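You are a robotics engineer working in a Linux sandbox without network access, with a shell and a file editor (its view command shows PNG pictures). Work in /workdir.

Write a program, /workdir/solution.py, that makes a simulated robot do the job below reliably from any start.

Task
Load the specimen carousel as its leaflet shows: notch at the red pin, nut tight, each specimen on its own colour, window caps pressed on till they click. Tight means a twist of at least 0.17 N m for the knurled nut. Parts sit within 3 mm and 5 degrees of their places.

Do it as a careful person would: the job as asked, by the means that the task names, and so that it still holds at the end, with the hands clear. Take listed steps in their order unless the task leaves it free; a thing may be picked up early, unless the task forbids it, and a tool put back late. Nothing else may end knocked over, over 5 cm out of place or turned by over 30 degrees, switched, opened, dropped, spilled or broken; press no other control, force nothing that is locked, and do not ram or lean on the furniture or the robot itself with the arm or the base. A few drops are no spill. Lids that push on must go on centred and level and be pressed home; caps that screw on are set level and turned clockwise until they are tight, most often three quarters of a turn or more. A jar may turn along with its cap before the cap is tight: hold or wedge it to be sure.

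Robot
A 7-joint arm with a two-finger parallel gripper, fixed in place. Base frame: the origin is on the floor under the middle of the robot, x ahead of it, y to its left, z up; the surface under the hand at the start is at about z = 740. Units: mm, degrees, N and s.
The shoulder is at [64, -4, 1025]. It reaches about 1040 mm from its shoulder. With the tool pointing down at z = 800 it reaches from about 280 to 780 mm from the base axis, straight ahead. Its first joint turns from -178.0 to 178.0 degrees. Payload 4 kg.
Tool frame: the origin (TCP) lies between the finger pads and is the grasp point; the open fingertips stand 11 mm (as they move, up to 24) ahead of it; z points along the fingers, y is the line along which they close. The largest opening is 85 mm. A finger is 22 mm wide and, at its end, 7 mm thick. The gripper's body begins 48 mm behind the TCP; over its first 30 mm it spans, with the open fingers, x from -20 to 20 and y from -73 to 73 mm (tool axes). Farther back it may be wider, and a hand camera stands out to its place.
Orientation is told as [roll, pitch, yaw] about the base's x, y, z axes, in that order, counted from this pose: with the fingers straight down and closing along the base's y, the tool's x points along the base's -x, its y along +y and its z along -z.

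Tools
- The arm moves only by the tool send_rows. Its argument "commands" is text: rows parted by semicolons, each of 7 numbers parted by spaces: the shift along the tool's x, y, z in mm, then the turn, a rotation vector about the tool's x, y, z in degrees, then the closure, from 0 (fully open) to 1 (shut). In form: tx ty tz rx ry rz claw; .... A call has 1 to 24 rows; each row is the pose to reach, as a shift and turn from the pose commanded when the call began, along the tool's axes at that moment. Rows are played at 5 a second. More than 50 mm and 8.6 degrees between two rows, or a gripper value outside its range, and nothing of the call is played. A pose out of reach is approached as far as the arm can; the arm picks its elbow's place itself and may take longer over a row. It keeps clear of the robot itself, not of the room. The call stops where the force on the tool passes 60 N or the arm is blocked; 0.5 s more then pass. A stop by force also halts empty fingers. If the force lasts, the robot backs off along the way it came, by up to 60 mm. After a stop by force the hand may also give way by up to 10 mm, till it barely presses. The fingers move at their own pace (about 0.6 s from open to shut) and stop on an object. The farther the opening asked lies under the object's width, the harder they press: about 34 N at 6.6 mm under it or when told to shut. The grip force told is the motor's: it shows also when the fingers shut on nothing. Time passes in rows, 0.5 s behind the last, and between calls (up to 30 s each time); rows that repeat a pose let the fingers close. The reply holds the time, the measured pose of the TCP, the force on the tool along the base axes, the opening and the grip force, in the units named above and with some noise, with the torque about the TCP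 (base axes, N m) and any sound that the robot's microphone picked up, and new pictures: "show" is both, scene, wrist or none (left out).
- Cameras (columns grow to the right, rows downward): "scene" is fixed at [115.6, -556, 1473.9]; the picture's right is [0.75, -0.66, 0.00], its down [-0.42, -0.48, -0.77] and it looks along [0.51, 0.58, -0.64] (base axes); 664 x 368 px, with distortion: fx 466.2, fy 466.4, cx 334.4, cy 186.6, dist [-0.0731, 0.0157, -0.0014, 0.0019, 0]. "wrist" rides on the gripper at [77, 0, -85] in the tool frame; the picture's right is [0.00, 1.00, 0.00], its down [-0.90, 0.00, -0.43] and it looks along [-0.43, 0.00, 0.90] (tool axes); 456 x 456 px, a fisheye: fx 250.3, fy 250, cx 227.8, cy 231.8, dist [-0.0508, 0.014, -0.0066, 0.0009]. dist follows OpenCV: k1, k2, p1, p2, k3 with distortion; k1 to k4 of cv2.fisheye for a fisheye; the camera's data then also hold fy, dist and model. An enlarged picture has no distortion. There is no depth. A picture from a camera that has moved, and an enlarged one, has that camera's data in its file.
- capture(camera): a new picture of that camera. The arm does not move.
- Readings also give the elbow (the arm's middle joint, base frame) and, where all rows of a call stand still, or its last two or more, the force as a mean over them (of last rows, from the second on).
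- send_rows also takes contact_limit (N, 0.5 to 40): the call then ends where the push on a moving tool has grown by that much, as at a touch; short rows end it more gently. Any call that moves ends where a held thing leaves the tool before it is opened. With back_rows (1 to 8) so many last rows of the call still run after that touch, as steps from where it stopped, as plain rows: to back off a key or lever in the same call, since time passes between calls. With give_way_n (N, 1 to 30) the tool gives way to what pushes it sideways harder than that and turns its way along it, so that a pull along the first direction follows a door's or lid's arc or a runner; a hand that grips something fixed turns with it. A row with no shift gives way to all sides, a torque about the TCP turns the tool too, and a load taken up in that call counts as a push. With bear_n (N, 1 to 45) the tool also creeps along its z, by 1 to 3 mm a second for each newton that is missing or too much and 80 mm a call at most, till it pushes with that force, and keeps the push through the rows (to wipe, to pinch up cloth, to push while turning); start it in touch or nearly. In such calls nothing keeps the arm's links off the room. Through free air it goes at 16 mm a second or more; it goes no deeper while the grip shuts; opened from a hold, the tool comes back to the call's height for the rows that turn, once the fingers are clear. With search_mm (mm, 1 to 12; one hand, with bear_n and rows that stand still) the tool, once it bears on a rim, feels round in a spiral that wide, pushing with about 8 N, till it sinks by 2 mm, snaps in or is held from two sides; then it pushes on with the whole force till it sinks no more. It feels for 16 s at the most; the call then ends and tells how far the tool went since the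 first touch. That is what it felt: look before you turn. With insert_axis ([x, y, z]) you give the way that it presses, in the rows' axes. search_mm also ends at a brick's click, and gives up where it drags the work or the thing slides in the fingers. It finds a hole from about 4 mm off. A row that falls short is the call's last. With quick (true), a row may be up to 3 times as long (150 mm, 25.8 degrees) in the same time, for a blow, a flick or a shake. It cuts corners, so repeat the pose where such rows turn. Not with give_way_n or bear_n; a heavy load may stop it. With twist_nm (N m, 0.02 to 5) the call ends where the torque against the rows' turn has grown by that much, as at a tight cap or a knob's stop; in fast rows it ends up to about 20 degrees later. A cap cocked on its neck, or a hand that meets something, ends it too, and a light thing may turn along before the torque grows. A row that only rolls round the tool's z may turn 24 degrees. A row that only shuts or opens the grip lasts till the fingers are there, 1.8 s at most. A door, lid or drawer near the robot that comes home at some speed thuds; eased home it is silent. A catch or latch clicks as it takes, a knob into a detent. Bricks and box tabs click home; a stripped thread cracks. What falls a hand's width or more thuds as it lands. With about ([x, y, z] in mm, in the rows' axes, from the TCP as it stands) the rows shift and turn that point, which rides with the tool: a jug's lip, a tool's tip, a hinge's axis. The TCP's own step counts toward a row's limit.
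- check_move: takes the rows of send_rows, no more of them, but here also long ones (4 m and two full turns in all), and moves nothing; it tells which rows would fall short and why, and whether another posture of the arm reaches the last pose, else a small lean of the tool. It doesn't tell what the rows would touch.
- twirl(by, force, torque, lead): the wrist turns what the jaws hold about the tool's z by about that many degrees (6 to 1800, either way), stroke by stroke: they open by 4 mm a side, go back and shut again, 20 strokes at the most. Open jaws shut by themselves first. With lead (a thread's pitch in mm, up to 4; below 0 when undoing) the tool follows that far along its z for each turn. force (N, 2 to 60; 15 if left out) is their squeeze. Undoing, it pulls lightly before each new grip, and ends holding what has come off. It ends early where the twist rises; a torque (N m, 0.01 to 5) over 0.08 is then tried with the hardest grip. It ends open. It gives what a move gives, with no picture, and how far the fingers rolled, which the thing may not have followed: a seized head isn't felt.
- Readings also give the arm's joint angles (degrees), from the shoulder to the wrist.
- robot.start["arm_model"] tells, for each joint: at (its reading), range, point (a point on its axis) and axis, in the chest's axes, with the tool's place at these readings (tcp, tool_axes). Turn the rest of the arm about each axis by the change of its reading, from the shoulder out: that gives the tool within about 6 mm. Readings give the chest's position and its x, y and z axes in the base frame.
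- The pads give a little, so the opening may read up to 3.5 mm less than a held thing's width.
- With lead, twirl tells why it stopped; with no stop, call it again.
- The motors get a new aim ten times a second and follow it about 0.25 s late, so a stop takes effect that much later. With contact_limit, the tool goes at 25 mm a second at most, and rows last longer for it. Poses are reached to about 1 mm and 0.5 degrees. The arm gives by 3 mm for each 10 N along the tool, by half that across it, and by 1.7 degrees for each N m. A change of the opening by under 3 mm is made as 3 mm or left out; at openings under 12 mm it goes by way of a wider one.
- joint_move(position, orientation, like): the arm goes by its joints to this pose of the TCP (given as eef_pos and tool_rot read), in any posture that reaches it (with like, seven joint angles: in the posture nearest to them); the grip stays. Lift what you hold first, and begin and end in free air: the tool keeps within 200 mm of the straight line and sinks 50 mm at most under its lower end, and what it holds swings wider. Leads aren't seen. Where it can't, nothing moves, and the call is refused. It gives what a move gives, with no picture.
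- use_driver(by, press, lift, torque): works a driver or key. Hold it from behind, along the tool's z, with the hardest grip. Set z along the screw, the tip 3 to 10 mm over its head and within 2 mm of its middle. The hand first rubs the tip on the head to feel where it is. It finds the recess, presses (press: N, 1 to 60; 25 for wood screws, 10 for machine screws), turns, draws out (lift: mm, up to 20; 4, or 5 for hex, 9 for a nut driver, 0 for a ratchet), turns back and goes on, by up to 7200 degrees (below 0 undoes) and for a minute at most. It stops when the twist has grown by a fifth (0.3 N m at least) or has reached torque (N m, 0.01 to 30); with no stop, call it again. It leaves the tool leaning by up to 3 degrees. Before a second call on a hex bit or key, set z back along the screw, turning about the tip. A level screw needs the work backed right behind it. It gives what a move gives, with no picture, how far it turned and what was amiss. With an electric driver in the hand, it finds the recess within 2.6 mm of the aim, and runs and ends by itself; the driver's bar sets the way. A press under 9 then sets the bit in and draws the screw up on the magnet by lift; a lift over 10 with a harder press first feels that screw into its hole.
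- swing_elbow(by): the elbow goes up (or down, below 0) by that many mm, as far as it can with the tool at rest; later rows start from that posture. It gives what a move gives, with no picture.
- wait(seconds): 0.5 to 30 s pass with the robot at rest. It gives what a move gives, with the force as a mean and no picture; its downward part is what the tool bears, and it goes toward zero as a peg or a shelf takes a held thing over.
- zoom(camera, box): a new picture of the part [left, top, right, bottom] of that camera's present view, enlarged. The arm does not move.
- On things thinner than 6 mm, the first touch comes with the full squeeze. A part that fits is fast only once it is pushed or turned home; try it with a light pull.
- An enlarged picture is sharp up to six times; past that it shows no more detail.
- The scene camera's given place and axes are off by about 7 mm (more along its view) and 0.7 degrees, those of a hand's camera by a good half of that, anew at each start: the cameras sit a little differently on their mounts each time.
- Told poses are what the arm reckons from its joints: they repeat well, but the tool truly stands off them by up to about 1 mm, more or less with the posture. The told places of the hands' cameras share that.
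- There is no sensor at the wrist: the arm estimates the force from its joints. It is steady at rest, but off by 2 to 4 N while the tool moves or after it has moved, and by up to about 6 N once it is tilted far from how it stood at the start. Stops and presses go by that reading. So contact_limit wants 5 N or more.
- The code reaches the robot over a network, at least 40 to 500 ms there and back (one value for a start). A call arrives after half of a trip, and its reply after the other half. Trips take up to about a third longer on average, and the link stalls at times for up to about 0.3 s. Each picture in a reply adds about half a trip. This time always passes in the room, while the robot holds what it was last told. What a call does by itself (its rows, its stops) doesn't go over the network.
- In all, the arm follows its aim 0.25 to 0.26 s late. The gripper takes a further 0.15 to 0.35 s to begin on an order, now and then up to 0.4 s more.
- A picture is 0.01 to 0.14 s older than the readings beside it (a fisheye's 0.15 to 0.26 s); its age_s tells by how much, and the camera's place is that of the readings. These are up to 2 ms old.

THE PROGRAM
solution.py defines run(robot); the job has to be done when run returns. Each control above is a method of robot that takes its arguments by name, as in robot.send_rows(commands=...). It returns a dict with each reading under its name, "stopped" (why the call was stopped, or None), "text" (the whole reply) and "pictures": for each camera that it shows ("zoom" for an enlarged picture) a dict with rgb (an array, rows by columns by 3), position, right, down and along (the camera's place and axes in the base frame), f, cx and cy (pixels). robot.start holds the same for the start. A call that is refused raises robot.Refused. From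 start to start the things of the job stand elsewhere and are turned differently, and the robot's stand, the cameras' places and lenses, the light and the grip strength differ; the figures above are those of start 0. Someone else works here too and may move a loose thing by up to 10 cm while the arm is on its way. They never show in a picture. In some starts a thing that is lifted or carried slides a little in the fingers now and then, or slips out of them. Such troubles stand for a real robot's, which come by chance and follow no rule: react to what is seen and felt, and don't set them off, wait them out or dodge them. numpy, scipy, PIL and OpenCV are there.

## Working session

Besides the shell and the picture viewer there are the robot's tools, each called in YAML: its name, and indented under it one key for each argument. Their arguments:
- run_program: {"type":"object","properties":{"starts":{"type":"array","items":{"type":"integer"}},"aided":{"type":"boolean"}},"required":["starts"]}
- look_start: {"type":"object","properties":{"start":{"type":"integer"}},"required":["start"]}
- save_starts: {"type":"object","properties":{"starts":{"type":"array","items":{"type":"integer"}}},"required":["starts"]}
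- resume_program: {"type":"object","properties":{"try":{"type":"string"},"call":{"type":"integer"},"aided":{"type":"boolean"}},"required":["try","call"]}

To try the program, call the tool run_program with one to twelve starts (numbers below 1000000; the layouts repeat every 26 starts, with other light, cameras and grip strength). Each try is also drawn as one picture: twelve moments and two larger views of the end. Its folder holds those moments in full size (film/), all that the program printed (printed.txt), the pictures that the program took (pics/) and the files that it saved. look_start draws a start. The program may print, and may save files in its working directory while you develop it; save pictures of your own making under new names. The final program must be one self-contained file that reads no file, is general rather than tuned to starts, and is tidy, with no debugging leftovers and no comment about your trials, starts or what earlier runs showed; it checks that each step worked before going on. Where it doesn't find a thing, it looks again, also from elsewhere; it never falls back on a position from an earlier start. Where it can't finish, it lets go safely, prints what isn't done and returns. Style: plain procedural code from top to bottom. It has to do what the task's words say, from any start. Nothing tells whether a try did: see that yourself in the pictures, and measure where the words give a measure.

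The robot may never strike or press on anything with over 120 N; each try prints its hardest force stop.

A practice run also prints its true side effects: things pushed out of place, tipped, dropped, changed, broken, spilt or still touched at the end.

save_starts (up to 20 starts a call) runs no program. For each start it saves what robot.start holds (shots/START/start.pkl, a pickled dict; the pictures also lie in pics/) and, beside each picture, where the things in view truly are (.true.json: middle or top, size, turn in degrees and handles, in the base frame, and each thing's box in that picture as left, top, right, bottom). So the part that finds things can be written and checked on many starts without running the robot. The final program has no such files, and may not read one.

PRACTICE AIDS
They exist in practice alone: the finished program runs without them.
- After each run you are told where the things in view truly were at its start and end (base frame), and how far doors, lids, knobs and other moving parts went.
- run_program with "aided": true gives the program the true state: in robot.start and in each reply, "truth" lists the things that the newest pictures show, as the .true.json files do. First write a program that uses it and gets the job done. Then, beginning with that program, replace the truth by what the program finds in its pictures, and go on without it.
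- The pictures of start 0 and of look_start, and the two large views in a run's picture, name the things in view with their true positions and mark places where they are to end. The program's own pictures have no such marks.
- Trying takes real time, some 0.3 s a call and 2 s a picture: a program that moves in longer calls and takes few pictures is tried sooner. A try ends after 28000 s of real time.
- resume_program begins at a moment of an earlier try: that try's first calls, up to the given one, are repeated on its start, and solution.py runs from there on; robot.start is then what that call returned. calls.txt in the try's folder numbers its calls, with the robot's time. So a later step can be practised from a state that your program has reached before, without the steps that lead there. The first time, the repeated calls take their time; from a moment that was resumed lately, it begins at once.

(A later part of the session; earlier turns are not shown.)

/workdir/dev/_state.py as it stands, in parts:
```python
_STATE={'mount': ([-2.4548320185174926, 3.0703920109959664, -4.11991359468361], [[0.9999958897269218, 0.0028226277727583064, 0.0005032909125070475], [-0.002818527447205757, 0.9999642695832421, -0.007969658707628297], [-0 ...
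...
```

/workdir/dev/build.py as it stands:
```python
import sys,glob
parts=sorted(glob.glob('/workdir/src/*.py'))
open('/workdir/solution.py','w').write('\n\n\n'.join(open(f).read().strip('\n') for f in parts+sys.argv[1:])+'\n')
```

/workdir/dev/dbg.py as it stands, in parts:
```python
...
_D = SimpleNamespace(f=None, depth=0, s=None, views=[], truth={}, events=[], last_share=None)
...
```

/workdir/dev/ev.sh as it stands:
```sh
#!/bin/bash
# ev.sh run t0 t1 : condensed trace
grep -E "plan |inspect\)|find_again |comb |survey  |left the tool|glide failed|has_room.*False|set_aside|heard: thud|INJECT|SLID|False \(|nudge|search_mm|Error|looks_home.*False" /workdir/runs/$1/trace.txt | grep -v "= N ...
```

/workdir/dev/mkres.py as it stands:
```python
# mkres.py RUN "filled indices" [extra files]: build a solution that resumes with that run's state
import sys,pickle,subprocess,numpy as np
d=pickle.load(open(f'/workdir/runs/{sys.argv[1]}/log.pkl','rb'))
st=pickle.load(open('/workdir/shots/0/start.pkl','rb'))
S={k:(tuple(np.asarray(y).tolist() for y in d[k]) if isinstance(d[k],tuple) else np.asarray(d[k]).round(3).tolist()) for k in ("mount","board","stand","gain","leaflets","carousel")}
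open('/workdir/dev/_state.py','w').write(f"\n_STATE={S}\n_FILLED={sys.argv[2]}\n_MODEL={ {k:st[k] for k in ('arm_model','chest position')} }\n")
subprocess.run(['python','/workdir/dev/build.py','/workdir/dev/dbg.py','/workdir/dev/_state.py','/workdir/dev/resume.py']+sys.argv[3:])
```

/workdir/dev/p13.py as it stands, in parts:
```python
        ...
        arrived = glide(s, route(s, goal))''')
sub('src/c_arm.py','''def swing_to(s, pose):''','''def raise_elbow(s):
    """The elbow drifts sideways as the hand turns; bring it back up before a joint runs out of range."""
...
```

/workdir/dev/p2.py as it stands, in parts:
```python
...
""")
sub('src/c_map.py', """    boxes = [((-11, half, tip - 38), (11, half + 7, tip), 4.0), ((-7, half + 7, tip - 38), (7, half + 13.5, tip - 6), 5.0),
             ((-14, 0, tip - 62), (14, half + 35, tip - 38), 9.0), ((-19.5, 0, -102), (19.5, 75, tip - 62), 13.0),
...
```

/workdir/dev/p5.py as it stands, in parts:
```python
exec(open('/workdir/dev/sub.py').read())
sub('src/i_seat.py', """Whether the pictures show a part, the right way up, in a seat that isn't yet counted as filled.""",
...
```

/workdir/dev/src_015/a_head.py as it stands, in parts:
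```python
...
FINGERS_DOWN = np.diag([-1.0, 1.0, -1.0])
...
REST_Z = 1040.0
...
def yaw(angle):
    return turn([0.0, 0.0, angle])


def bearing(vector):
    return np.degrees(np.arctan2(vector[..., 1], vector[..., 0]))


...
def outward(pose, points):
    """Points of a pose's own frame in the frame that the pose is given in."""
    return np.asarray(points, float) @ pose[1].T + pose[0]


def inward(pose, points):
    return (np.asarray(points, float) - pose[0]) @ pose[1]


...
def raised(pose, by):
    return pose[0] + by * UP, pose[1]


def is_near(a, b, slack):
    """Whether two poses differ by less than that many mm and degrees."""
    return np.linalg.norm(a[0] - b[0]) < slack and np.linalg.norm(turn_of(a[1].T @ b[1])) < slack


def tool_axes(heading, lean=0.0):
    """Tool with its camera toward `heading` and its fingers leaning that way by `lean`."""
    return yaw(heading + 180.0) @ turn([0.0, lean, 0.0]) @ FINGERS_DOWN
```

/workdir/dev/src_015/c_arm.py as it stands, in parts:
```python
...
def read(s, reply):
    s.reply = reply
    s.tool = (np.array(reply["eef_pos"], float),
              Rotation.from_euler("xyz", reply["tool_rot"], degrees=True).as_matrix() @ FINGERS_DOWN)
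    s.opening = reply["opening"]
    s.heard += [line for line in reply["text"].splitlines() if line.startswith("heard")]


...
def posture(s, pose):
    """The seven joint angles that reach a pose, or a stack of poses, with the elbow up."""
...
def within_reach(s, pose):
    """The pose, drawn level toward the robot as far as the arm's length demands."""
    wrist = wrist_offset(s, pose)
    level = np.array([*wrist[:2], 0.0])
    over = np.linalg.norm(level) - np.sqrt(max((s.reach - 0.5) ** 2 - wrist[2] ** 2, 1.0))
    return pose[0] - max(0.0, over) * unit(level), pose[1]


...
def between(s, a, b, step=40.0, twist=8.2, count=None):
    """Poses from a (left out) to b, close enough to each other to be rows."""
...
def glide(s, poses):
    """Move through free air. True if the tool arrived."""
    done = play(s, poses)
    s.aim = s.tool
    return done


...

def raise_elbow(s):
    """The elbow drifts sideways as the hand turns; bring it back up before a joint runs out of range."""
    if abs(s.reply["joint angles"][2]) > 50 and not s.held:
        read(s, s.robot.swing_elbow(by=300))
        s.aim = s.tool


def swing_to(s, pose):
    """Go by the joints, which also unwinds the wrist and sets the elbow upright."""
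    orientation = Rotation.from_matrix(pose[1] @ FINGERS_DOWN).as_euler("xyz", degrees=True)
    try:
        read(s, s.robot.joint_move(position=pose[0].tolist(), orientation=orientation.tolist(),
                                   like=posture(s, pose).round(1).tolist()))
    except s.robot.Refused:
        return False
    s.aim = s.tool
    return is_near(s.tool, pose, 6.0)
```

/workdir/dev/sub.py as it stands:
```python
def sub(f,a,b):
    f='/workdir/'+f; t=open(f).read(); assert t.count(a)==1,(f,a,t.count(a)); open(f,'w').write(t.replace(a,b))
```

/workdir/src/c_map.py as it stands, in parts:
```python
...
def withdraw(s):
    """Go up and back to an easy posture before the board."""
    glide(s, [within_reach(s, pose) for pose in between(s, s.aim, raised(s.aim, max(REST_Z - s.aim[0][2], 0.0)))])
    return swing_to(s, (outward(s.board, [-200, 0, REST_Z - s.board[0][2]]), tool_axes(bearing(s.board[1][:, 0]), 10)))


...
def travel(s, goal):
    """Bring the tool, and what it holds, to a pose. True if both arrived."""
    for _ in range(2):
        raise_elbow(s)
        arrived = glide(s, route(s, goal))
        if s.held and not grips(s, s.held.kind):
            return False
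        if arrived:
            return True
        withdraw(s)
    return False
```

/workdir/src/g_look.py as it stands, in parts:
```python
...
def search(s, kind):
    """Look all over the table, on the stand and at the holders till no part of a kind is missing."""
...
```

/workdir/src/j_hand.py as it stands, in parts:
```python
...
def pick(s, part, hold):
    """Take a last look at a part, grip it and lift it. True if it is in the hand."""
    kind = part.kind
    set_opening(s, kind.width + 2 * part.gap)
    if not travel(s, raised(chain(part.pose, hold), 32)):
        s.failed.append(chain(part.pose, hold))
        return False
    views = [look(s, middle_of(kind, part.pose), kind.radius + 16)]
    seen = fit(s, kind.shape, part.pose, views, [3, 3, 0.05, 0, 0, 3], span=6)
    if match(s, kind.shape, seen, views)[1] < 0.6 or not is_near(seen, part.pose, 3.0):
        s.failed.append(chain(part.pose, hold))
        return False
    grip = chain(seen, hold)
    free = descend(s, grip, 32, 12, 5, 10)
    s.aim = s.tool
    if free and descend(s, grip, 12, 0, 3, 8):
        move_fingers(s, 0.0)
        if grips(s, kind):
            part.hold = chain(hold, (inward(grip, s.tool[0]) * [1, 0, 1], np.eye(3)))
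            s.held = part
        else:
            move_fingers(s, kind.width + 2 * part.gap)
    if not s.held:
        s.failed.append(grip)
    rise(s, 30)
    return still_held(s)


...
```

run_program:
  starts: [26,27,29,31,32,33,36,38]
  aided: false

```text
start 26: the program ran to its end; ended at 955 s after 399 calls; force stops 0; side effects: none; picture: runs/018_start26/film.png
truly, at the start (base frame, mm): carousel plate middle [704.0, 265.0, 762.0], turned -65.0 degrees; polished mount middle [538.0, 178.0, 761.0], turned 94.0 degrees; polished mount middle [585.0, 197.0, 761.0], turned 151.0 degrees; polished mount middle [577.0, 305.0, 761.0], turned -90.0 degrees; tall stub middle [589.0, -298.0, 749.0], turned 36.0 degrees; tall stub middle [745.0, 52.0, 761.0], turned 23.0 degrees; tall stub middle [508.0, -190.0, 749.0], turned 45.0 degrees; tall stub middle [626.0, -146.0, 761.0], turned -4.0 degrees; tall stub middle [504.0, -227.0, 749.0], turned -170.0 degrees; tall stub middle [723.0, -62.0, 761.0], turned 18.0 degrees; knurled nut middle [746.0, 96.0, 760.0], turned -159.0 degrees; window cap middle [770.0, 0.0, 762.0], turned 66.0 degrees; window cap middle [752.0, -138.0, 762.0], turned 79.0 degrees; window cap middle [727.0, -205.0, 762.0], turned -90.0 degrees
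truly, at the end (base frame, mm): carousel plate middle [652.0, 50.0, 790.0], turned -90.0 degrees; polished mount middle [612.0, 50.0, 794.0], turned 79.0 degrees; polished mount middle [672.0, 15.0, 794.0], turned 126.0 degrees; polished mount middle [672.0, 84.0, 794.0], turned -91.0 degrees; tall stub middle [619.0, 16.0, 795.0], turned -77.0 degrees; tall stub middle [640.0, 4.0, 795.0], turned 17.0 degrees; tall stub middle [694.0, 38.0, 795.0], turned -50.0 degrees; tall stub middle [694.0, 61.0, 795.0], turned -99.0 degrees; tall stub middle [640.0, 96.0, 795.0], turned -161.0 degrees; tall stub middle [618.0, 84.0, 795.0], turned 78.0 degrees; knurled nut middle [653.0, 49.0, 809.0], turned -1.0 degrees; window cap middle [673.0, 84.0, 795.0], turned -6.0 degrees; window cap middle [673.0, 15.0, 795.0], turned 160.0 degrees; window cap middle [613.0, 50.0, 795.0], turned -25.0 degrees; loading stand middle [653.0, 49.0, 781.0], turned -90.0 degrees; carousel kit board middle [652.0, 50.0, 750.0], turned -90.0 degrees
The carousel is loaded.
t=955 592:row 4: left ; 633:row 2: left ; 845:find_again(stub); 892:find_again(stub)

start 27: the program ran to its end; ended at 842 s after 351 calls; force stops 0; side effects: none; picture: runs/018_start27/film.png
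truly, at the start (base frame, mm): carousel plate middle [704.0, 265.0, 762.0], turned -65.0 degrees; polished mount middle [577.0, 240.0, 761.0], turned -90.0 degrees; polished mount middle [570.0, 195.0, 761.0], turned 30.0 degrees; polished mount middle [577.0, 305.0, 761.0], turned -90.0 degrees; tall stub middle [631.0, -298.0, 749.0], turned 104.0 degrees; tall stub middle [733.0, 141.0, 761.0], turned -71.0 degrees; tall stub middle [577.0, -270.0, 749.0], turned -9.0 degrees; tall stub middle [510.0, -125.0, 749.0], turned 170.0 degrees; tall stub middle [471.0, -98.0, 749.0], turned 61.0 degrees; tall stub middle [639.0, -23.0, 761.0], turned -66.0 degrees; knurled nut middle [763.0, 89.0, 760.0], turned -67.0 degrees; window cap middle [723.0, -87.0, 762.0], turned 180.0 degrees; window cap middle [727.0, -135.0, 762.0], turned -90.0 degrees; window cap middle [747.0, -247.0, 762.0], turned -40.0 degrees; loading stand middle [652.0, 50.0, 781.0], turned -90.0 degrees; carousel kit board middle [652.0, 50.0, 750.0], turned -90.0 degrees
truly, at the end (base frame, mm): carousel plate middle [653.0, 50.0, 790.0], turned -90.0 degrees; polished mount middle [613.0, 50.0, 794.0], turned -110.0 degrees; polished mount middle [673.0, 16.0, 794.0], turned 6.0 degrees; polished mount middle [673.0, 85.0, 794.0], turned -115.0 degrees; tall stub middle [619.0, 16.0, 795.0], turned 74.0 degrees; tall stub middle [641.0, 4.0, 795.0], turned -81.0 degrees; tall stub middle [695.0, 39.0, 795.0], turned 166.0 degrees; tall stub middle [695.0, 62.0, 795.0], turned -100.0 degrees; tall stub middle [641.0, 97.0, 795.0], turned 76.0 degrees; tall stub middle [619.0, 84.0, 795.0], turned 79.0 degrees; knurled nut middle [653.0, 50.0, 809.0], turned -85.0 degrees; window cap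 middle [673.0, 85.0, 795.0], turned 142.0 degrees; window cap middle [673.0, 16.0, 795.0], turned -15.0 degrees; window cap middle [613.0, 50.0, 795.0], turned -20.0 degrees; loading stand middle [653.0, 50.0, 781.0], turned -90.0 degrees; carousel kit board middle [652.0, 50.0, 750.0], turned -90.0 degrees
The carousel is loaded.
t=842 618:row 4: left

start 29: the program ran to its end; ended at 1036 s after 439 calls; force stops 0; side effects: none; picture: runs/018_start29/film.png
truly, at the start (base frame, mm): carousel plate middle [704.0, 265.0, 762.0], turned -65.0 degrees; polished mount middle [577.0, 240.0, 761.0], turned -90.0 degrees; polished mount middle [577.0, 175.0, 761.0], turned -90.0 degrees; polished mount middle [489.0, 186.0, 752.0], turned -95.0 degrees; tall stub middle [604.0, -246.0, 761.0], turned -13.0 degrees; tall stub middle [820.0, 109.0, 749.0], turned 153.0 degrees; tall stub middle [546.0, -131.0, 761.0], turned 1.0 degrees; tall stub middle [463.0, -175.0, 749.0], turned -72.0 degrees; tall stub middle [611.0, -151.0, 761.0], turned 72.0 degrees; tall stub middle [802.0, -70.0, 749.0], turned -73.0 degrees; knurled nut middle [714.0, 125.0, 760.0], turned -30.0 degrees; window cap middle [774.0, -9.0, 762.0], turned 25.0 degrees; window cap middle [751.0, -120.0, 762.0], turned 27.0 degrees; window cap middle [752.0, -270.0, 757.0], turned -162.0 degrees; loading stand middle [652.0, 50.0, 781.0], turned -90.0 degrees; carousel kit board middle [652.0, 50.0, 750.0], turned -90.0 degrees
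truly, at the end (base frame, mm): carousel plate middle [653.0, 50.0, 790.0], turned -90.0 degrees; polished mount middle [613.0, 51.0, 794.0], turned -110.0 degrees; polished mount middle [673.0, 16.0, 794.0], turned -115.0 degrees; polished mount middle [673.0, 85.0, 794.0], turned 38.0 degrees; tall stub middle [619.0, 16.0, 795.0], turned -49.0 degrees; tall stub middle [640.0, 4.0, 795.0], turned 143.0 degrees; tall stub middle [695.0, 39.0, 795.0], turned 36.0 degrees; tall stub middle [695.0, 61.0, 795.0], turned -83.0 degrees; tall stub middle [641.0, 96.0, 795.0], turned 85.0 degrees; tall stub middle [619.0, 84.0, 795.0], turned -24.0 degrees; knurled nut middle [653.0, 50.0, 809.0], turned 96.0 degrees; window cap middle [613.0, 50.0, 795.0], turned 50.0 degrees; window cap middle [673.0, 85.0, 795.0], turned -29.0 degrees; window cap middle [673.0, 15.0, 795.0], turned -160.0 degrees; loading stand middle [653.0, 50.0, 781.0], turned -90.0 degrees; carousel kit board middle [652.0, 50.0, 750.0], turned -90.0 degrees
The carousel is loaded.
t=1036 566:find_again(mount); 610:swing_to(cap); 612:swing_to(cap); 612:put(cap); 624:set_aside(); 670:find_again(cap); 746:row 4: left ; 787:find_again(cap); 823:row 4: left

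start 31: the program ran to its end; ended at 868 s after 373 calls; force stops 0; side effects: none; picture: runs/018_start31/film.png
truly, at the start (base frame, mm): carousel plate middle [704.0, 215.0, 762.0], turned -65.0 degrees; polished mount middle [577.0, 190.0, 761.0], turned -90.0 degrees; polished mount middle [577.0, 125.0, 761.0], turned -90.0 degrees; polished mount middle [577.0, 255.0, 761.0], turned -90.0 degrees; tall stub middle [565.0, -286.0, 761.0], turned 134.0 degrees; tall stub middle [589.0, -137.0, 761.0], turned -3.0 degrees; tall stub middle [497.0, -281.0, 749.0], turned -155.0 degrees; tall stub middle [574.0, -204.0, 761.0], turned -145.0 degrees; tall stub middle [509.0, -319.0, 749.0], turned -89.0 degrees; tall stub middle [557.0, -129.0, 761.0], turned 61.0 degrees; knurled nut middle [768.0, 49.0, 760.0], turned -64.0 degrees; window cap middle [731.0, -97.0, 762.0], turned 129.0 degrees; window cap middle [760.0, -189.0, 762.0], turned -94.0 degrees; window cap middle [766.0, -273.0, 762.0], turned 87.0 degrees
truly, at the end (base frame, mm): carousel plate middle [653.0, 0.0, 790.0], turned -90.0 degrees; polished mount middle [613.0, 1.0, 794.0], turned -111.0 degrees; polished mount middle [673.0, -35.0, 794.0], turned -111.0 degrees; polished mount middle [673.0, 34.0, 794.0], turned -110.0 degrees; tall stub middle [619.0, -34.0, 795.0], turned 103.0 degrees; tall stub middle [640.0, -46.0, 795.0], turned 6.0 degrees; tall stub middle [695.0, -11.0, 795.0], turned -77.0 degrees; tall stub middle [695.0, 11.0, 795.0], turned -157.0 degrees; tall stub middle [641.0, 46.0, 795.0], turned -135.0 degrees; tall stub middle [619.0, 35.0, 795.0], turned 131.0 degrees; knurled nut middle [653.0, 0.0, 809.0], turned -86.0 degrees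; window cap middle [613.0, 0.0, 795.0], turned -176.0 degrees; window cap middle [673.0, 35.0, 795.0], turned 5.0 degrees; window cap middle [673.0, -35.0, 795.0], turned 82.0 degrees; loading stand middle [653.0, 0.0, 781.0], turned -90.0 degrees; carousel kit board middle [652.0, 0.0, 750.0], turned -90.0 degrees
The carousel is loaded.
t=868 511:pick(cap); 542:find_again(cap); 659:row 2: left

start 32: the program ran to its end; ended at 1016 s after 355 calls; force stops 0; side effects: none; picture: runs/018_start32/film.png
truly, at the start (base frame, mm): carousel plate middle [704.0, 315.0, 762.0], turned -65.0 degrees; polished mount middle [498.0, 320.0, 749.0], turned -167.0 degrees; polished mount middle [528.0, 227.0, 761.0], turned -16.0 degrees; polished mount middle [573.0, 240.0, 761.0], turned 171.0 degrees; tall stub middle [593.0, -86.0, 761.0], turned -113.0 degrees; tall stub middle [758.0, 101.0, 761.0], turned -84.0 degrees; tall stub middle [480.0, -175.0, 749.0], turned 42.0 degrees; tall stub middle [546.0, -183.0, 761.0], turned -146.0 degrees; tall stub middle [634.0, -183.0, 761.0], turned -54.0 degrees; tall stub middle [826.0, 128.0, 749.0], turned 150.0 degrees; knurled nut middle [664.0, 189.0, 760.0], turned -112.0 degrees; window cap middle [706.0, 13.0, 762.0], turned 67.0 degrees; window cap middle [761.0, -80.0, 762.0], turned -35.0 degrees; window cap middle [764.0, -223.0, 757.0], turned -90.0 degrees
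truly, at the end (base frame, mm): carousel plate middle [652.0, 100.0, 790.0], turned -89.0 degrees; polished mount middle [612.0, 100.0, 794.0], turned -166.0 degrees; polished mount middle [672.0, 66.0, 794.0], turned -45.0 degrees; polished mount middle [671.0, 135.0, 794.0], turned 177.0 degrees; tall stub middle [619.0, 66.0, 795.0], turned -157.0 degrees; tall stub middle [641.0, 54.0, 795.0], turned -95.0 degrees; tall stub middle [694.0, 90.0, 795.0], turned 127.0 degrees; tall stub middle [694.0, 112.0, 795.0], turned -165.0 degrees; tall stub middle [639.0, 146.0, 795.0], turned -28.0 degrees; tall stub middle [618.0, 133.0, 795.0], turned -158.0 degrees; knurled nut middle [653.0, 100.0, 809.0], turned -158.0 degrees; window cap middle [673.0, 66.0, 795.0], turned 133.0 degrees; window cap middle [672.0, 135.0, 795.0], turned -104.0 degrees; window cap middle [612.0, 99.0, 795.0], turned 40.0 degrees; loading stand middle [653.0, 100.0, 781.0], turned -90.0 degrees; carousel kit board middle [652.0, 100.0, 750.0], turned -90.0 degrees
The carousel is loaded.
t=1015 691:row 4: left ; 748:row 4: left

start 33: the program ran to its end; ended at 1018 s after 447 calls; force stops 0; side effects: none; picture: runs/018_start33/film.png
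truly, at the start (base frame, mm): carousel plate middle [685.0, -310.0, 762.0], turned -110.0 degrees; polished mount middle [578.0, -238.0, 761.0], turned -135.0 degrees; polished mount middle [528.0, -248.0, 761.0], turned 54.0 degrees; polished mount middle [624.0, -192.0, 761.0], turned -135.0 degrees; tall stub middle [214.0, -580.0, 761.0], turned -102.0 degrees; tall stub middle [470.0, -542.0, 761.0], turned 74.0 degrees; tall stub middle [221.0, -633.0, 749.0], turned -74.0 degrees; tall stub middle [273.0, -601.0, 761.0], turned -56.0 degrees; tall stub middle [321.0, -478.0, 761.0], turned -110.0 degrees; tall stub middle [581.0, -512.0, 761.0], turned -25.0 degrees; knurled nut middle [635.0, -430.0, 760.0], turned 163.0 degrees; window cap middle [511.0, -561.0, 762.0], turned -119.0 degrees; window cap middle [434.0, -597.0, 762.0], turned -45.0 degrees; window cap middle [319.0, -702.0, 757.0], turned -123.0 degrees; loading stand middle [496.0, -426.0, 781.0], turned -135.0 degrees; carousel kit board middle [496.0, -426.0, 750.0], turned -135.0 degrees
truly, at the end (base frame, mm): carousel plate middle [497.0, -426.0, 790.0], turned -136.0 degrees; polished mount middle [469.0, -397.0, 794.0], turned -156.0 degrees; polished mount middle [486.0, -465.0, 794.0], turned 32.0 degrees; polished mount middle [536.0, -417.0, 794.0], turned -156.0 degrees; tall stub middle [449.0, -425.0, 795.0], turned -134.0 degrees; tall stub middle [455.0, -449.0, 795.0], turned 83.0 degrees; tall stub middle [518.0, -464.0, 795.0], turned 14.0 degrees; tall stub middle [534.0, -449.0, 795.0], turned -67.0 degrees; tall stub middle [522.0, -385.0, 795.0], turned -97.0 degrees; tall stub middle [498.0, -378.0, 795.0], turned -72.0 degrees; knurled nut middle [497.0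, -426.0, 809.0], turned 134.0 degrees; window cap middle [536.0, -417.0, 795.0], turned 179.0 degrees; window cap middle [486.0, -464.0, 795.0], turned 33.0 degrees; window cap middle [470.0, -397.0, 795.0], turned -81.0 degrees; loading stand middle [497.0, -426.0, 781.0], turned -135.0 degrees; carousel kit board middle [496.0, -426.0, 750.0], turned -135.0 degrees
The carousel is loaded.
t=1018 535:row 4: left ; 600:row 8: left ; 600:put(cap); 631:find_again(cap); 662:row 3: left ; 777:row 14: left; 777:put(stub); 820:find_again(stub); 905:row 7: left ; 905:put(stub); 950:find_again(stub)

start 36: the program ran to its end; ended at 1037 s after 371 calls; force stops 0; side effects: none; picture: runs/018_start36/film.png
truly, at the start (base frame, mm): carousel plate middle [685.0, -310.0, 762.0], turned -110.0 degrees; polished mount middle [578.0, -238.0, 761.0], turned -135.0 degrees; polished mount middle [532.0, -284.0, 761.0], turned -135.0 degrees; polished mount middle [624.0, -192.0, 761.0], turned -135.0 degrees; tall stub middle [222.0, -612.0, 749.0], turned 40.0 degrees; tall stub middle [440.0, -467.0, 761.0], turned -83.0 degrees; tall stub middle [274.0, -554.0, 761.0], turned -28.0 degrees; tall stub middle [241.0, -424.0, 749.0], turned -116.0 degrees; tall stub middle [334.0, -521.0, 761.0], turned 29.0 degrees; tall stub middle [542.0, -547.0, 761.0], turned 94.0 degrees; knurled nut middle [633.0, -445.0, 760.0], turned -151.0 degrees; window cap middle [476.0, -530.0, 762.0], turned -81.0 degrees; window cap middle [456.0, -612.0, 762.0], turned -28.0 degrees; window cap middle [369.0, -659.0, 762.0], turned -135.0 degrees
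truly, at the end (base frame, mm): carousel plate middle [496.0, -426.0, 790.0], turned -136.0 degrees; polished mount middle [469.0, -397.0, 794.0], turned -148.0 degrees; polished mount middle [485.0, -464.0, 794.0], turned -155.0 degrees; polished mount middle [536.0, -416.0, 794.0], turned -156.0 degrees; tall stub middle [448.0, -425.0, 795.0], turned 74.0 degrees; tall stub middle [454.0, -449.0, 795.0], turned 165.0 degrees; tall stub middle [517.0, -463.0, 795.0], turned 50.0 degrees; tall stub middle [533.0, -448.0, 795.0], turned -132.0 degrees; tall stub middle [521.0, -384.0, 795.0], turned 43.0 degrees; tall stub middle [497.0, -378.0, 795.0], turned 158.0 degrees; knurled nut middle [496.0, -426.0, 809.0], turned -177.0 degrees; window cap middle [485.0, -464.0, 795.0], turned -2.0 degrees; window cap middle [535.0, -416.0, 795.0], turned -88.0 degrees; window cap middle [469.0, -397.0, 795.0], turned -116.0 degrees; loading stand middle [496.0, -426.0, 781.0], turned -135.0 degrees; carousel kit board middle [496.0, -426.0, 750.0], turned -135.0 degrees
The carousel is loaded.
t=1037 236:find_again(nut); 653:slid(mount)

start 38: the program ran to its end; ended at 1021 s after 400 calls; force stops 0; side effects: none; picture: runs/018_start38/film.png
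truly, at the start (base frame, mm): carousel plate middle [754.0, 265.0, 762.0], turned -65.0 degrees; polished mount middle [542.0, 179.0, 752.0], turned 91.0 degrees; polished mount middle [627.0, 175.0, 761.0], turned -90.0 degrees; polished mount middle [627.0, 305.0, 761.0], turned -90.0 degrees; tall stub middle [584.0, -144.0, 761.0], turned -64.0 degrees; tall stub middle [826.0, 80.0, 761.0], turned -156.0 degrees; tall stub middle [520.0, -141.0, 749.0], turned 115.0 degrees; tall stub middle [583.0, -116.0, 761.0], turned 7.0 degrees; tall stub middle [537.0, -106.0, 749.0], turned -47.0 degrees; tall stub middle [569.0, -78.0, 761.0], turned -144.0 degrees; knurled nut middle [697.0, 148.0, 760.0], turned 149.0 degrees; window cap middle [777.0, -102.0, 762.0], turned -77.0 degrees; window cap middle [759.0, -166.0, 762.0], turned 110.0 degrees; window cap middle [782.0, -231.0, 762.0], turned 169.0 degrees; loading stand middle [702.0, 50.0, 781.0], turned -90.0 degrees; carousel kit board middle [702.0, 50.0, 750.0], turned -90.0 degrees
truly, at the end (base frame, mm): carousel plate middle [703.0, 50.0, 790.0], turned -90.0 degrees; polished mount middle [663.0, 50.0, 794.0], turned 107.0 degrees; polished mount middle [722.0, 16.0, 794.0], turned -110.0 degrees; polished mount middle [723.0, 84.0, 794.0], turned -116.0 degrees; tall stub middle [669.0, 16.0, 795.0], turned -105.0 degrees; tall stub middle [690.0, 4.0, 795.0], turned -167.0 degrees; tall stub middle [745.0, 39.0, 795.0], turned -171.0 degrees; tall stub middle [745.0, 61.0, 795.0], turned 16.0 degrees; tall stub middle [691.0, 96.0, 795.0], turned -28.0 degrees; tall stub middle [669.0, 84.0, 795.0], turned -74.0 degrees; knurled nut middle [702.0, 50.0, 809.0], turned 116.0 degrees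; window cap middle [723.0, 85.0, 795.0], turned -41.0 degrees; window cap middle [663.0, 50.0, 795.0], turned 179.0 degrees; window cap middle [723.0, 15.0, 795.0], turned 156.0 degrees; loading stand middle [702.0, 50.0, 781.0], turned -90.0 degrees; carousel kit board middle [702.0, 50.0, 750.0], turned -90.0 degrees
The carousel is loaded.
t=1021 577:find_again(mount); 645:row 4: left ; 715:row 7: left ; 715:put(cap); 751:find_again(cap); 812:slid(stub)
```

```bash
cd /workdir; awk '$1>=590 && $1<=672' runs/018_start29/trace.txt | cut -c1-260 | sed -e 's/  */ /g' | grep -v "survey\|spots\|take_stock\|match" | tail -34; echo; dev/ev.sh 018_start36 190 260; grep -h -A4 SLID runs/018_start3[68]/trace.txt | sed -e 's/  */ /g' | cut -c1-200
```

```text
 611.2 glide failed #215 ([672.1 87.6 847.4] lean 0) ([745.2 18.9 838.9] lean 0) [19.4, 79.8, 95.4, 38.9, 92.3, -101.5, -175.6] None
 611.2 #216 send_rows {} p [743.6, 20.1, 848.8] F [-0.5, -0.4, -0.9] open 33.6 q [20, 78, 92, 40, 96, -100, -175] out of reach, approached as far as the arm can: row 1 (row 1: joint 7 at its end (1 is at the shoulder); short by 22.0 mm and 0.0 degrees)
 612.0 glide failed #216 ([ 707.8 17.9 1040. ] lean 0) ([743.6 20.1 848.8] lean 0) [20.0, 77.9, 92.2, 39.7, 96.3, -100.3, -175.3] None
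 612.0 swing_to ([ 453.7 51.2 1040. ] lean 10) -> False 
 612.0 = False (put) 
 612.0 set_aside 
 612.0 put ([441.7 41.6 740.1] lean 180) goal(final=False entry=0.0 drop=0.0 b[-211.9 -9.6 -11.9] tilt 0.4@131)
 617.3 measure_hold 
 617.3 = [v218 False] (measure_hold) 
 617.3 hold shift [-0.27, -0.51, 0.02] turn [ 0. -0. 0.] share 0.93 
 617.3 has_room ([439.3 41.9 772.4] lean 0) -> True 
 617.3 insert ([441.7 41.6 740.1] lean 180) goal(final=False entry=0.0 drop=0.0 b[-211.9 -9.6 -11.9] tilt 0.4@131)
 619.0 #220 send_rows {'contact_limit': 7} p [439.4, 41.1, 772.2] F [-0.6, -1.6, 3.6] open 33.6 q [54, 82, 98, 120, 100, -92, -128] 
 621.1 = True (insert) 
 621.1 = True (put) 
 623.7 = None (set_aside) 
 623.7 find_again <cap brass 0.06 b[-211.9 -10.5 -12.1] tilt 0.3@130> False
 623.7 inspect [cap] [441.7 40.8 749.9]
 623.7 #224 swing_elbow {'by': 300} p [439.6, 41.3, 801.8] F [0.7, -1.8, -0.6] open 38.1 q [29, 34, 32, 119, 149, -35, -171] out of reach, approached as far as the arm can: row 1
 631.0 #227 swing_elbow {'by': 300} p [412.1, 43.7, 826.6] F [-0.3, -1.4, -1.0] open 84.7 q [47, 34, 39, 119, 171, -37, -155] out of reach, approached as far as the arm can: row 1
 635.7 = <cap brass 0.07 b[-211.5 -10.4 -12. ] tilt 0.0@-3> (inspect) 
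 639.0 #232 swing_elbow {'by': 300} p [463.4, 50.6, 984.9] F [-0.1, -2.0, -2.3] open 84.7 q [54, 15, 58, 109, 164, -54, -170] out of reach, approached as far as the arm can: row 1
 643.8 #235 swing_elbow {'by': 300} p [461.3, 301.2, 984.5] F [-1.0, -1.2, -2.4] open 84.7 q [86, 49, 90, 90, 130, -80, -175] out of reach, approached as far as the arm can: row 1
 644.8 #236 send_rows {} p [631.1, 300.1, 984.8] F [-1.5, -0.9, -0.6] open 84.7 q [56, 73, 114, 56, 91, -109, -175] out of reach, approached as far as the arm can: row 8 (row 8: joint 7 at its end (1 is at the shoulder); short by 32.0 mm and 0.0 degrees
 647.6 glide failed #236 ([662.8 301. 984.9] lean 10) ([631.1 300.1 984.8] lean 10) [55.6, 72.9, 113.9, 56.4, 91.3, -108.9, -175.2] None
 647.6 #237 send_rows {} p [629.9, 301.3, 990.0] F [-2.0, -0.6, -1.5] open 84.7 q [55, 73, 116, 56, 90, -110, -175] out of reach, approached as far as the arm can: row 1 (row 1: joint 7 at its end (1 is at the shoulder); short by 22.0 mm and 0.0 degrees
 648.3 glide failed #237 ([ 631.1 300.1 1040. ] lean 10) ([629.9 301.3 990. ] lean 10) [55.3, 73.2, 115.7, 55.9, 89.7, -110.4, -175.1] None
 648.3 #238 joint_move p [453.3, 51.1, 1039.8] F [1.4, -0.6, -0.7] open 84.7 q [13, 6, 5, 102, 1, 62, -8] 
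 658.1 swing_to ([ 453.7 51.2 1040. ] lean 10) -> True 
 670.1 = None (find_again) 
 670.1 = None (carry) 
 670.1 plan 2.2 goal(final=True entry=18.0 drop=0.0 b[19.5 34.4 33.1] tilt 0.0@-147) pitch 0 inhand [ 2.5 -0. 22. ] j [-10. 70. 0. 35. 0. 76. -0.] [ 8. 54. 0. 64. -0. 62. -73.]
 670.1 carry <cap brass 0.06 b[ 97.8 -170.6 0. ] tilt 0.0@-8> seat(cap brass) ([-2.5 0.4 32. ] lean 0) ([673.2 85.3 785.1] lean 180) goal(final=True entry=18.0 drop=0.0 b[19.5 34.4 33.1] tilt 0.0@-147)
 670.1 pick <cap brass 0.06 b[ 97.8 -170.6 0. ] tilt 0.0@-8> ([-2.5 0.4 32. ] lean 0)

 202.0 plan 7.9 goal(final=False entry=0.0 drop=0 b[ 60. 200. -0.] tilt 0.0@-137) pitch 10 inhand [ 0. -0. 18.7] j [-38. 64. 0. 49. 0. 57. -2.] [-28. 60. 0. 57. 1. 52. -3.]
 229.4 find_again <nut brass 0.03 b[ 60. 200. -0.] tilt 0.0@-137> True
 235.7 = <nut brass 0.10 b[ 60.1 200.6 0. ] tilt 0.0@139> (inspect) 
 235.7 plan 1.1 goal(final=True entry=3.0 drop=0.0 b[-1. 0.9 56.1] tilt 0.0@-143) pitch 0 inhand [ 0. 0. 16.7] j [-28. 70. 0. 34. 0. 76. -2.] [-44. 51. 0. 66. -0. 63. -1.]
 653.0 hold shift [-0.01, -0.12, 3.0] turn [-0. -0. -0.] share 0.93 SLID
 653.0 carousel shift [-0.02, 0.29, 0.03] yaw 0.10 at [-0.6 -0.2 28. ] share 615 0.94
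 653.0 has_room ([ 467.2 -396.8 821.3] lean 0) -> True 
 653.0 insert ([ 467.2 -396.6 785. ] lean 180) goal(final=True entry=5.5 drop=0.0 b[-41. 0.9 33. ] tilt 0.0@-125)
 655.0 #188 send_rows {'contact_limit': 7} p [467.7, -397.1, 821.0] F [-3.8, 0.2, 3.0] open 24.4 q [-44, 48, 0, 77, 0, 56, -2] 
--
 812.0 hold shift [-0.0, 0.2, 3.27] turn [ 0.5 -0. -0. ] share 0.96 SLID
 812.0 carousel shift [-0.14, 0.2, -0.03] yaw -0.03 at [ 0.3 0.2 28. ] share 806 0.87
 812.0 has_room ([744.2 61.8 824.1] lean 0) -> True 
 812.0 insert ([744.4 61. 786. ] lean 180) goal(final=True entry=7.0 drop=0.0 b[40.8 11.3 34. ] tilt 0.0@-168)
 813.9 #300 send_rows {'contact_limit': 7} p [744.6, 61.7, 824.3] F [-2.0, -0.3, 5.0] open 12.5 q [11, 66, 21, 37, -19, 80, -39] 
```

```bash
cd /workdir && awk '$1>=480 && $1<=611' runs/018_start29/trace.txt | grep -E " q \[|plan|glide failed|inspect  " | sed -e 's/  */ /g' -e 's/send_rows {.*} p/p/' -e 's/ F \[[^]]*\]//' | cut -c1-220; python - <<'EOF'
import glob,re
for f in sorted(glob.glob('/workdir/runs/01[5-8]*/trace.txt')):
    Q=[(l.split()[0],eval(re.search(r' q (\[.*?\])',l)[1])) for l in open(f) if ' q [' in l]
    odd=[(t,q) for t,q in Q if abs(q[4])>110 or abs(q[2])>70 or abs(q[6])>168]
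    if odd: print(f.split('/')[-2],len(odd),odd[0],odd[-1])
EOF
```

```text
 482.7 #152 p [577.9, 240.2, 795.9] open 34.3 q [21, 50, -6, 78, 6, 53, -4] 
 484.4 #153 p [578.7, 240.6, 784.9] open 34.3 q [21, 51, -6, 78, 6, 52, -4] 
 493.4 #159 p [614.3, 50.6, 818.0] open 24.8 q [4, 46, -2, 80, 2, 54, -2] 
 505.7 plan 20.8 goal(final=False entry=0.0 drop=3 b[ 20. 200. 3.] tilt 0.0@-158) pitch 60 inhand [-2.5 0. 22.6] j [ 40. 41. 0. 127. 107. 24. 32.] [ 24. 58. 0. 118. -4. -57. 0.]
 535.0 #170 p [476.8, 188.4, 782.3] open 34.3 q [37, 39, -4, 126, 101, 26, 39] 
 536.8 #171 p [476.6, 188.9, 771.4] open 34.3 q [36, 41, -5, 126, 105, 27, 35] 
 549.5 #178 p [655.5, 244.2, 777.5] open 24.8 q [-13, 79, -56, 117, 164, 68, -119] 
 554.3 inspect [mount] [673.8 251. 761. ]
 554.3 #182 swing_elbow {'by': 300} p [656.0, 244.1, 807.1] open 30.4 q [12, 56, -16, 119, 170, 55, -164] out of reach, approached as far as the arm can: row 1
 562.7 #185 swing_elbow {'by': 300} p [648.9, 194.1, 812.3] open 85.0 q [46, 86, 105, 65, 87, -105, -175] out of reach, approached as far as the arm can: row 1
 566.0 plan 2.7 goal(final=True entry=5.5 drop=0.0 b[19.2 34.2 33. ] tilt 0.0@-149) pitch 0 inhand [ 0. 0. 23.6] j [22. 63. 0. 51. 0. 67. -2.] [ 8. 54. 0. 64. -0. 62. -3.]
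 566.0 #188 swing_elbow {'by': 300} p [653.0, 307.8, 813.4] open 85.0 q [42, 66, 45, 48, 138, -78, -175] out of reach, approached as far as the arm can: row 1
 572.8 #191 p [673.8, 250.6, 796.4] open 34.3 q [37, 66, 45, 51, 138, -76, -163] 
 574.5 #192 p [673.9, 250.3, 784.9] open 34.3 q [38, 67, 45, 53, 138, -73, -163] 
 583.1 #198 p [674.2, 84.8, 818.2] open 24.5 q [28, 60, 47, 65, 138, -71, -159] 
 594.7 plan 2.6 goal(final=True entry=18.0 drop=0.0 b[19.5 34.4 33.1] tilt 0.0@-147) pitch 0 inhand [ 2.5 0. 22. ] j [-1. 73. 0. 27. -0. 80. 1.] [ 8. 54. 0. 64. -0. 62. -73.]
 594.7 #206 swing_elbow {'by': 300} p [643.9, 87.4, 870.5] open 85.0 q [29, 51, 29, 65, 172, -70, -156] out of reach, approached as far as the arm can: row 1
 600.3 #209 p [771.5, -8.8, 795.6] open 42.7 q [8, 74, 45, 28, 137, -85, -169] 
 602.0 #210 p [771.5, -8.5, 783.9] open 42.7 q [8, 75, 45, 28, 137, -84, -168] 
 606.4 #213 p [746.3, 17.1, 824.7] open 33.6 q [19, 82, 98, 39, 89, -102, -175] out of reach, approached as far as the arm can: row 5 (row 5: joint 7 at its end (1 is at the shoulder); short by 19.0 mm and 9.0 degrees)
 609.1 glide failed #213 ([672.1 87.6 847.4] lean 0) ([746.3 17.1 824.7] lean 0) [19.3, 81.9, 98.3, 39.4, 88.8, -101.8, -175.3] None
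 609.1 #214 p [745.5, 18.4, 837.6] open 33.6 q [19, 81, 98, 39, 89, -103, -176] out of reach, approached as far as the arm can: row 1 (row 1: joint 7 at its end (1 is at the shoulder); short by 22.0 mm and 0.0 degrees)
 609.9 glide failed #214 ([ 707.3 16.2 1040. ] lean 0) ([745.5 18.4 837.6] lean 0) [19.2, 80.8, 98.3, 38.7, 89.4, -102.6, -175.7] None
 609.9 #215 p [745.2, 18.9, 838.9] open 33.6 q [19, 80, 95, 39, 92, -102, -176] out of reach, approached as far as the arm can: row 3 (row 3: joint 7 at its end (1 is at the shoulder); short by 13.0 mm and 7.0 degrees)
018_start29 21 ('549.5', [-13, 79, -56, 117, 164, 68, -119]) ('647.6', [55, 73, 116, 56, 90, -110, -175])
```

```bash
cd /workdir && cat > dev/p6.py <<'EOF'
exec(open('/workdir/dev/sub.py').read())
sub('src/c_arm.py', '''def raise_elbow(s):
    """The elbow drifts sideways as the hand turns; bring it back up before a joint runs out of range."""
    if abs(s.reply["joint angles"][2]) > 50 and not s.held:
        read(s, s.robot.swing_elbow(by=300))
        s.aim = s.tool


''', '')
sub('src/c_map.py', '''    """Go up and back to an easy posture before the board."""
    glide(s, [within_reach(s, pose) for pose in between(s, s.aim, raised(s.aim, max(REST_Z - s.aim[0][2], 0.0)))])
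    return swing_to(s, (outward(s.board, [-200, 0, REST_Z - s.board[0][2]]), tool_axes(bearing(s.board[1][:, 0]), 10)))
''', '''    """Go up and away from the leaflets, easing the wrist off its end stop, and swing to an easy posture."""
    height = REST_Z - s.board[0][2]
    for _ in range(6):
        (x, y, _), roll = inward(s.board, s.aim[0]), s.reply["joint angles"][6]
        axes = s.aim[1] @ yaw(40.0 * np.sign(roll) * (abs(roll) > 165))
        top, back = [(outward(s.board, [ahead, y, height]), axes) for ahead in (x, min(x, -100.0))]
        if glide(s, [within_reach(s, pose) for pose in between(s, s.aim, top) + between(s, top, back)]):
            break
    if s.tool[0][2] > REST_Z - 100:
        swing_to(s, (outward(s.board, [-200, 0, height]), tool_axes(bearing(s.board[1][:, 0]), 10)))


def straighten(s):
    """The elbow and the wrist drift as the hand turns; set them right before a joint runs out of range."""
    _, _, swing, _, twist, _, _ = np.abs(s.reply["joint angles"])
    if twist > 125:
        withdraw(s)
    elif swing > 50:
        read(s, s.robot.swing_elbow(by=300))
        s.aim = s.tool
''')
sub('src/c_map.py', '''        raise_elbow(s)
''', '''        if not s.held:
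            straighten(s)
''')
sub('src/c_arm.py', '''    """Go by the joints, which also unwinds the wrist and sets the elbow upright."""''', '''    """Go by the joints, which also unwinds the wrist and sets the elbow upright. False if that is refused."""''')
sub('src/c_arm.py', '''    return is_near(s.tool, pose, 6.0)
''', '''    return True
''')
EOF
python dev/p6.py; grep -n "withdraw(\|swing_to(" src/*.py
cat > dev/task_w.py <<'EOF'
def load_carousel(s):
    for k, x in _STATE.items(): setattr(s, k, (np.array(x[0]), np.array(x[1])) if isinstance(x, tuple) else np.array(x, np.float32 if k == "gain" else float))
    _D.s = s; s.claw = 1.0 if s.opening < 36 and s.reply["finger_force"] > 10 else 1 - s.opening / 85
    print(s.reply["joint angles"], s.reply["t"]); withdraw(s); print(s.reply["joint angles"], s.reply["t"], s.opening)
    return ["test"]
EOF
python dev/mkres.py 018_start29 "[1]" dev/task_w.py; sed -n '180,184p;212,216p' runs/018_start29/calls.txt
```

```text
src/c_arm.py:108:def swing_to(s, pose):
src/c_map.py:124:def withdraw(s):
src/c_map.py:134:        swing_to(s, (outward(s.board, [-200, 0, height]), tool_axes(bearing(s.board[1][:, 0]), 10)))
src/c_map.py:141:        withdraw(s)
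src/c_map.py:161:        withdraw(s)
src/g_look.py:47:        withdraw(s)
src/k_main.py:33:        withdraw(s)
src/k_main.py:137:    withdraw(s)
180 554.3 s send_rows
181 556.9 s swing_elbow
182 562.7 s send_rows
183 562.8 s zoom
184 563.8 s swing_elbow
212 609.1 s send_rows
213 609.9 s send_rows
214 611.2 s send_rows
215 612.0 s send_rows
216 617.3 s send_rows
```

resume_program:
  try: "018_start29"
  call: 212

```text
start 29: the program ran to its end; ended at 615 s after 5 calls; force stops 0; side effects: carousel cap is still touched; picture: runs/019_start29/film.png
truly, at the start (base frame, mm): carousel plate middle [704.0, 265.0, 762.0], turned -65.0 degrees; polished mount middle [577.0, 240.0, 761.0], turned -90.0 degrees; polished mount middle [577.0, 175.0, 761.0], turned -90.0 degrees; polished mount middle [489.0, 186.0, 752.0], turned -95.0 degrees; tall stub middle [604.0, -246.0, 761.0], turned -13.0 degrees; tall stub middle [820.0, 109.0, 749.0], turned 153.0 degrees; tall stub middle [546.0, -131.0, 761.0], turned 1.0 degrees; tall stub middle [463.0, -175.0, 749.0], turned -72.0 degrees; tall stub middle [611.0, -151.0, 761.0], turned 72.0 degrees; tall stub middle [802.0, -70.0, 749.0], turned -73.0 degrees; knurled nut middle [714.0, 125.0, 760.0], turned -30.0 degrees; window cap middle [774.0, -9.0, 762.0], turned 25.0 degrees; window cap middle [751.0, -120.0, 762.0], turned 27.0 degrees; window cap middle [752.0, -270.0, 757.0], turned -162.0 degrees; loading stand middle [652.0, 50.0, 781.0], turned -90.0 degrees; carousel kit board middle [652.0, 50.0, 750.0], turned -90.0 degrees
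truly, at the end (base frame, mm): carousel plate middle [652.0, 50.0, 790.0], turned -90.0 degrees; polished mount middle [613.0, 51.0, 794.0], turned -110.0 degrees; polished mount middle [673.0, 16.0, 794.0], turned -115.0 degrees; polished mount middle [673.0, 85.0, 794.0], turned 38.0 degrees; tall stub middle [604.0, -246.0, 761.0], turned -13.0 degrees; tall stub middle [820.0, 109.0, 749.0], turned 153.0 degrees; tall stub middle [546.0, -131.0, 761.0], turned 1.0 degrees; tall stub middle [463.0, -175.0, 749.0], turned -72.0 degrees; tall stub middle [611.0, -151.0, 761.0], turned 72.0 degrees; tall stub middle [802.0, -70.0, 749.0], turned -73.0 degrees; knurled nut middle [652.0, 50.0, 809.0], turned 95.0 degrees; window cap middle [555.0, 19.0, 1018.0], turned 50.0 degrees; window cap middle [751.0, -120.0, 762.0], turned 27.0 degrees; window cap middle [752.0, -271.0, 757.0], turned -162.0 degrees; loading stand middle [652.0, 50.0, 781.0], turned -90.0 degrees; carousel kit board middle [652.0, 50.0, 750.0], turned -90.0 degrees
[19.3, 81.9, 98.3, 39.4, 88.8, -101.8, -175.3] 609.1
[41.8, 49.6, 92.4, 75.4, 129.2, -101.3, -117.6] 613.1 33.6
Not done: test
t=615 613:swing_to(); 615:swing_to()
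```

```bash
cd /workdir && cat > dev/task_w.py <<'EOF'
def load_carousel(s):
    for k, x in _STATE.items(): setattr(s, k, (np.array(x[0]), np.array(x[1])) if isinstance(x, tuple) else np.array(x, np.float32 if k == "gain" else float))
    _D.s = s; s.claw = 1.0 if s.opening < 36 and s.reply["finger_force"] > 10 else 1 - s.opening / 85
    withdraw(s)
    pose = (outward(s.board, [-200, 0, REST_Z - s.board[0][2]]), tool_axes(bearing(s.board[1][:, 0]), 10))
    def attempt(pose):
        orientation = Rotation.from_matrix(pose[1] @ FINGERS_DOWN).as_euler("xyz", degrees=True)
        try: read(s, s.robot.joint_move(position=pose[0].tolist(), orientation=orientation.tolist(), like=posture(s, pose).round(1).tolist())); s.aim = s.tool; print("ok", s.reply["joint angles"]); return True
        except s.robot.Refused as e: print(e)
    attempt(pose)
    read(s, s.robot.swing_elbow(by=300)); s.aim = s.tool; print(s.reply["joint angles"])
    attempt(pose) or print(glide(s, between(s, s.aim, pose)), s.reply["joint angles"]) or attempt(pose)
    return ["test"]
EOF
python dev/mkres.py 018_start29 "[1]" dev/task_w.py
```

```text
(no output)
```

resume_program:
  try: "018_start29"
  call: 212

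```text
start 29: the program ran to its end; ended at 621 s after 10 calls; force stops 0; side effects: carousel cap is still touched; picture: runs/020_start29/film.png
truly, at the start (base frame, mm): carousel plate middle [704.0, 265.0, 762.0], turned -65.0 degrees; polished mount middle [577.0, 240.0, 761.0], turned -90.0 degrees; polished mount middle [577.0, 175.0, 761.0], turned -90.0 degrees; polished mount middle [489.0, 186.0, 752.0], turned -95.0 degrees; tall stub middle [604.0, -246.0, 761.0], turned -13.0 degrees; tall stub middle [820.0, 109.0, 749.0], turned 153.0 degrees; tall stub middle [546.0, -131.0, 761.0], turned 1.0 degrees; tall stub middle [463.0, -175.0, 749.0], turned -72.0 degrees; tall stub middle [611.0, -151.0, 761.0], turned 72.0 degrees; tall stub middle [802.0, -70.0, 749.0], turned -73.0 degrees; knurled nut middle [714.0, 125.0, 760.0], turned -30.0 degrees; window cap middle [774.0, -9.0, 762.0], turned 25.0 degrees; window cap middle [751.0, -120.0, 762.0], turned 27.0 degrees; window cap middle [752.0, -270.0, 757.0], turned -162.0 degrees; loading stand middle [652.0, 50.0, 781.0], turned -90.0 degrees; carousel kit board middle [652.0, 50.0, 750.0], turned -90.0 degrees
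truly, at the end (base frame, mm): carousel plate middle [652.0, 50.0, 790.0], turned -90.0 degrees; polished mount middle [613.0, 51.0, 794.0], turned -110.0 degrees; polished mount middle [673.0, 16.0, 794.0], turned -115.0 degrees; polished mount middle [673.0, 85.0, 794.0], turned 38.0 degrees; tall stub middle [604.0, -246.0, 761.0], turned -13.0 degrees; tall stub middle [820.0, 109.0, 749.0], turned 153.0 degrees; tall stub middle [546.0, -131.0, 761.0], turned 1.0 degrees; tall stub middle [463.0, -175.0, 749.0], turned -72.0 degrees; tall stub middle [611.0, -151.0, 761.0], turned 72.0 degrees; tall stub middle [802.0, -70.0, 749.0], turned -73.0 degrees; knurled nut middle [652.0, 50.0, 809.0], turned 95.0 degrees; window cap middle [458.0, 54.0, 1018.0], turned 66.0 degrees; window cap middle [751.0, -120.0, 762.0], turned 27.0 degrees; window cap middle [752.0, -271.0, 757.0], turned -162.0 degrees; loading stand middle [652.0, 50.0, 781.0], turned -90.0 degrees; carousel kit board middle [652.0, 50.0, 750.0], turned -90.0 degrees
it found no way there; nothing moved
[18.3, 27.0, 27.0, 74.5, 168.1, -81.3, -148.1]
it found no way there; nothing moved
True [67.1, 10.1, 68.9, 103.6, 169.4, -63.1, -175.4]
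it found no way there; nothing moved
Not done: test
t=621 613:swing_to(); 621:swing_to()
```

```bash
cd /workdir && sed -i 's/^    withdraw(s)$/    print(s.reply["joint angles"]); straighten(s); print(s.reply["joint angles"]); return ["test"]/' dev/task_w.py && python dev/mkres.py 018_start29 "[1]" dev/task_w.py
```

```text
(no output)
```

resume_program:
  try: "018_start29"
  call: 180

```text
start 29: the program ran to its end; ended at 565 s after 5 calls; force stops 0; side effects: none; picture: runs/021_start29/film.png
truly, at the start (base frame, mm): carousel plate middle [704.0, 265.0, 762.0], turned -65.0 degrees; polished mount middle [577.0, 240.0, 761.0], turned -90.0 degrees; polished mount middle [577.0, 175.0, 761.0], turned -90.0 degrees; polished mount middle [489.0, 186.0, 752.0], turned -95.0 degrees; tall stub middle [604.0, -246.0, 761.0], turned -13.0 degrees; tall stub middle [820.0, 109.0, 749.0], turned 153.0 degrees; tall stub middle [546.0, -131.0, 761.0], turned 1.0 degrees; tall stub middle [463.0, -175.0, 749.0], turned -72.0 degrees; tall stub middle [611.0, -151.0, 761.0], turned 72.0 degrees; tall stub middle [802.0, -70.0, 749.0], turned -73.0 degrees; knurled nut middle [714.0, 125.0, 760.0], turned -30.0 degrees; window cap middle [774.0, -9.0, 762.0], turned 25.0 degrees; window cap middle [751.0, -120.0, 762.0], turned 27.0 degrees; window cap middle [752.0, -270.0, 757.0], turned -162.0 degrees; loading stand middle [652.0, 50.0, 781.0], turned -90.0 degrees; carousel kit board middle [652.0, 50.0, 750.0], turned -90.0 degrees
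truly, at the end (base frame, mm): carousel plate middle [652.0, 50.0, 790.0], turned -90.0 degrees; polished mount middle [613.0, 51.0, 794.0], turned -110.0 degrees; polished mount middle [673.0, 16.0, 794.0], turned -115.0 degrees; polished mount middle [673.0, 250.0, 761.0], turned 53.0 degrees; tall stub middle [604.0, -246.0, 761.0], turned -13.0 degrees; tall stub middle [820.0, 109.0, 749.0], turned 153.0 degrees; tall stub middle [546.0, -131.0, 761.0], turned 1.0 degrees; tall stub middle [463.0, -175.0, 749.0], turned -72.0 degrees; tall stub middle [611.0, -151.0, 761.0], turned 72.0 degrees; tall stub middle [802.0, -70.0, 749.0], turned -73.0 degrees; knurled nut middle [652.0, 50.0, 809.0], turned 95.0 degrees; window cap middle [774.0, -9.0, 762.0], turned 25.0 degrees; window cap middle [751.0, -120.0, 762.0], turned 27.0 degrees; window cap middle [752.0, -271.0, 757.0], turned -162.0 degrees; loading stand middle [652.0, 50.0, 781.0], turned -90.0 degrees; carousel kit board middle [652.0, 50.0, 750.0], turned -90.0 degrees
[-13.6, 75.5, -58.0, 118.3, 160.5, 67.0, -118.3]
[3.5, 6.2, -5.4, 102.0, 2.6, 61.8, -10.0]
Not done: test
t=565
```

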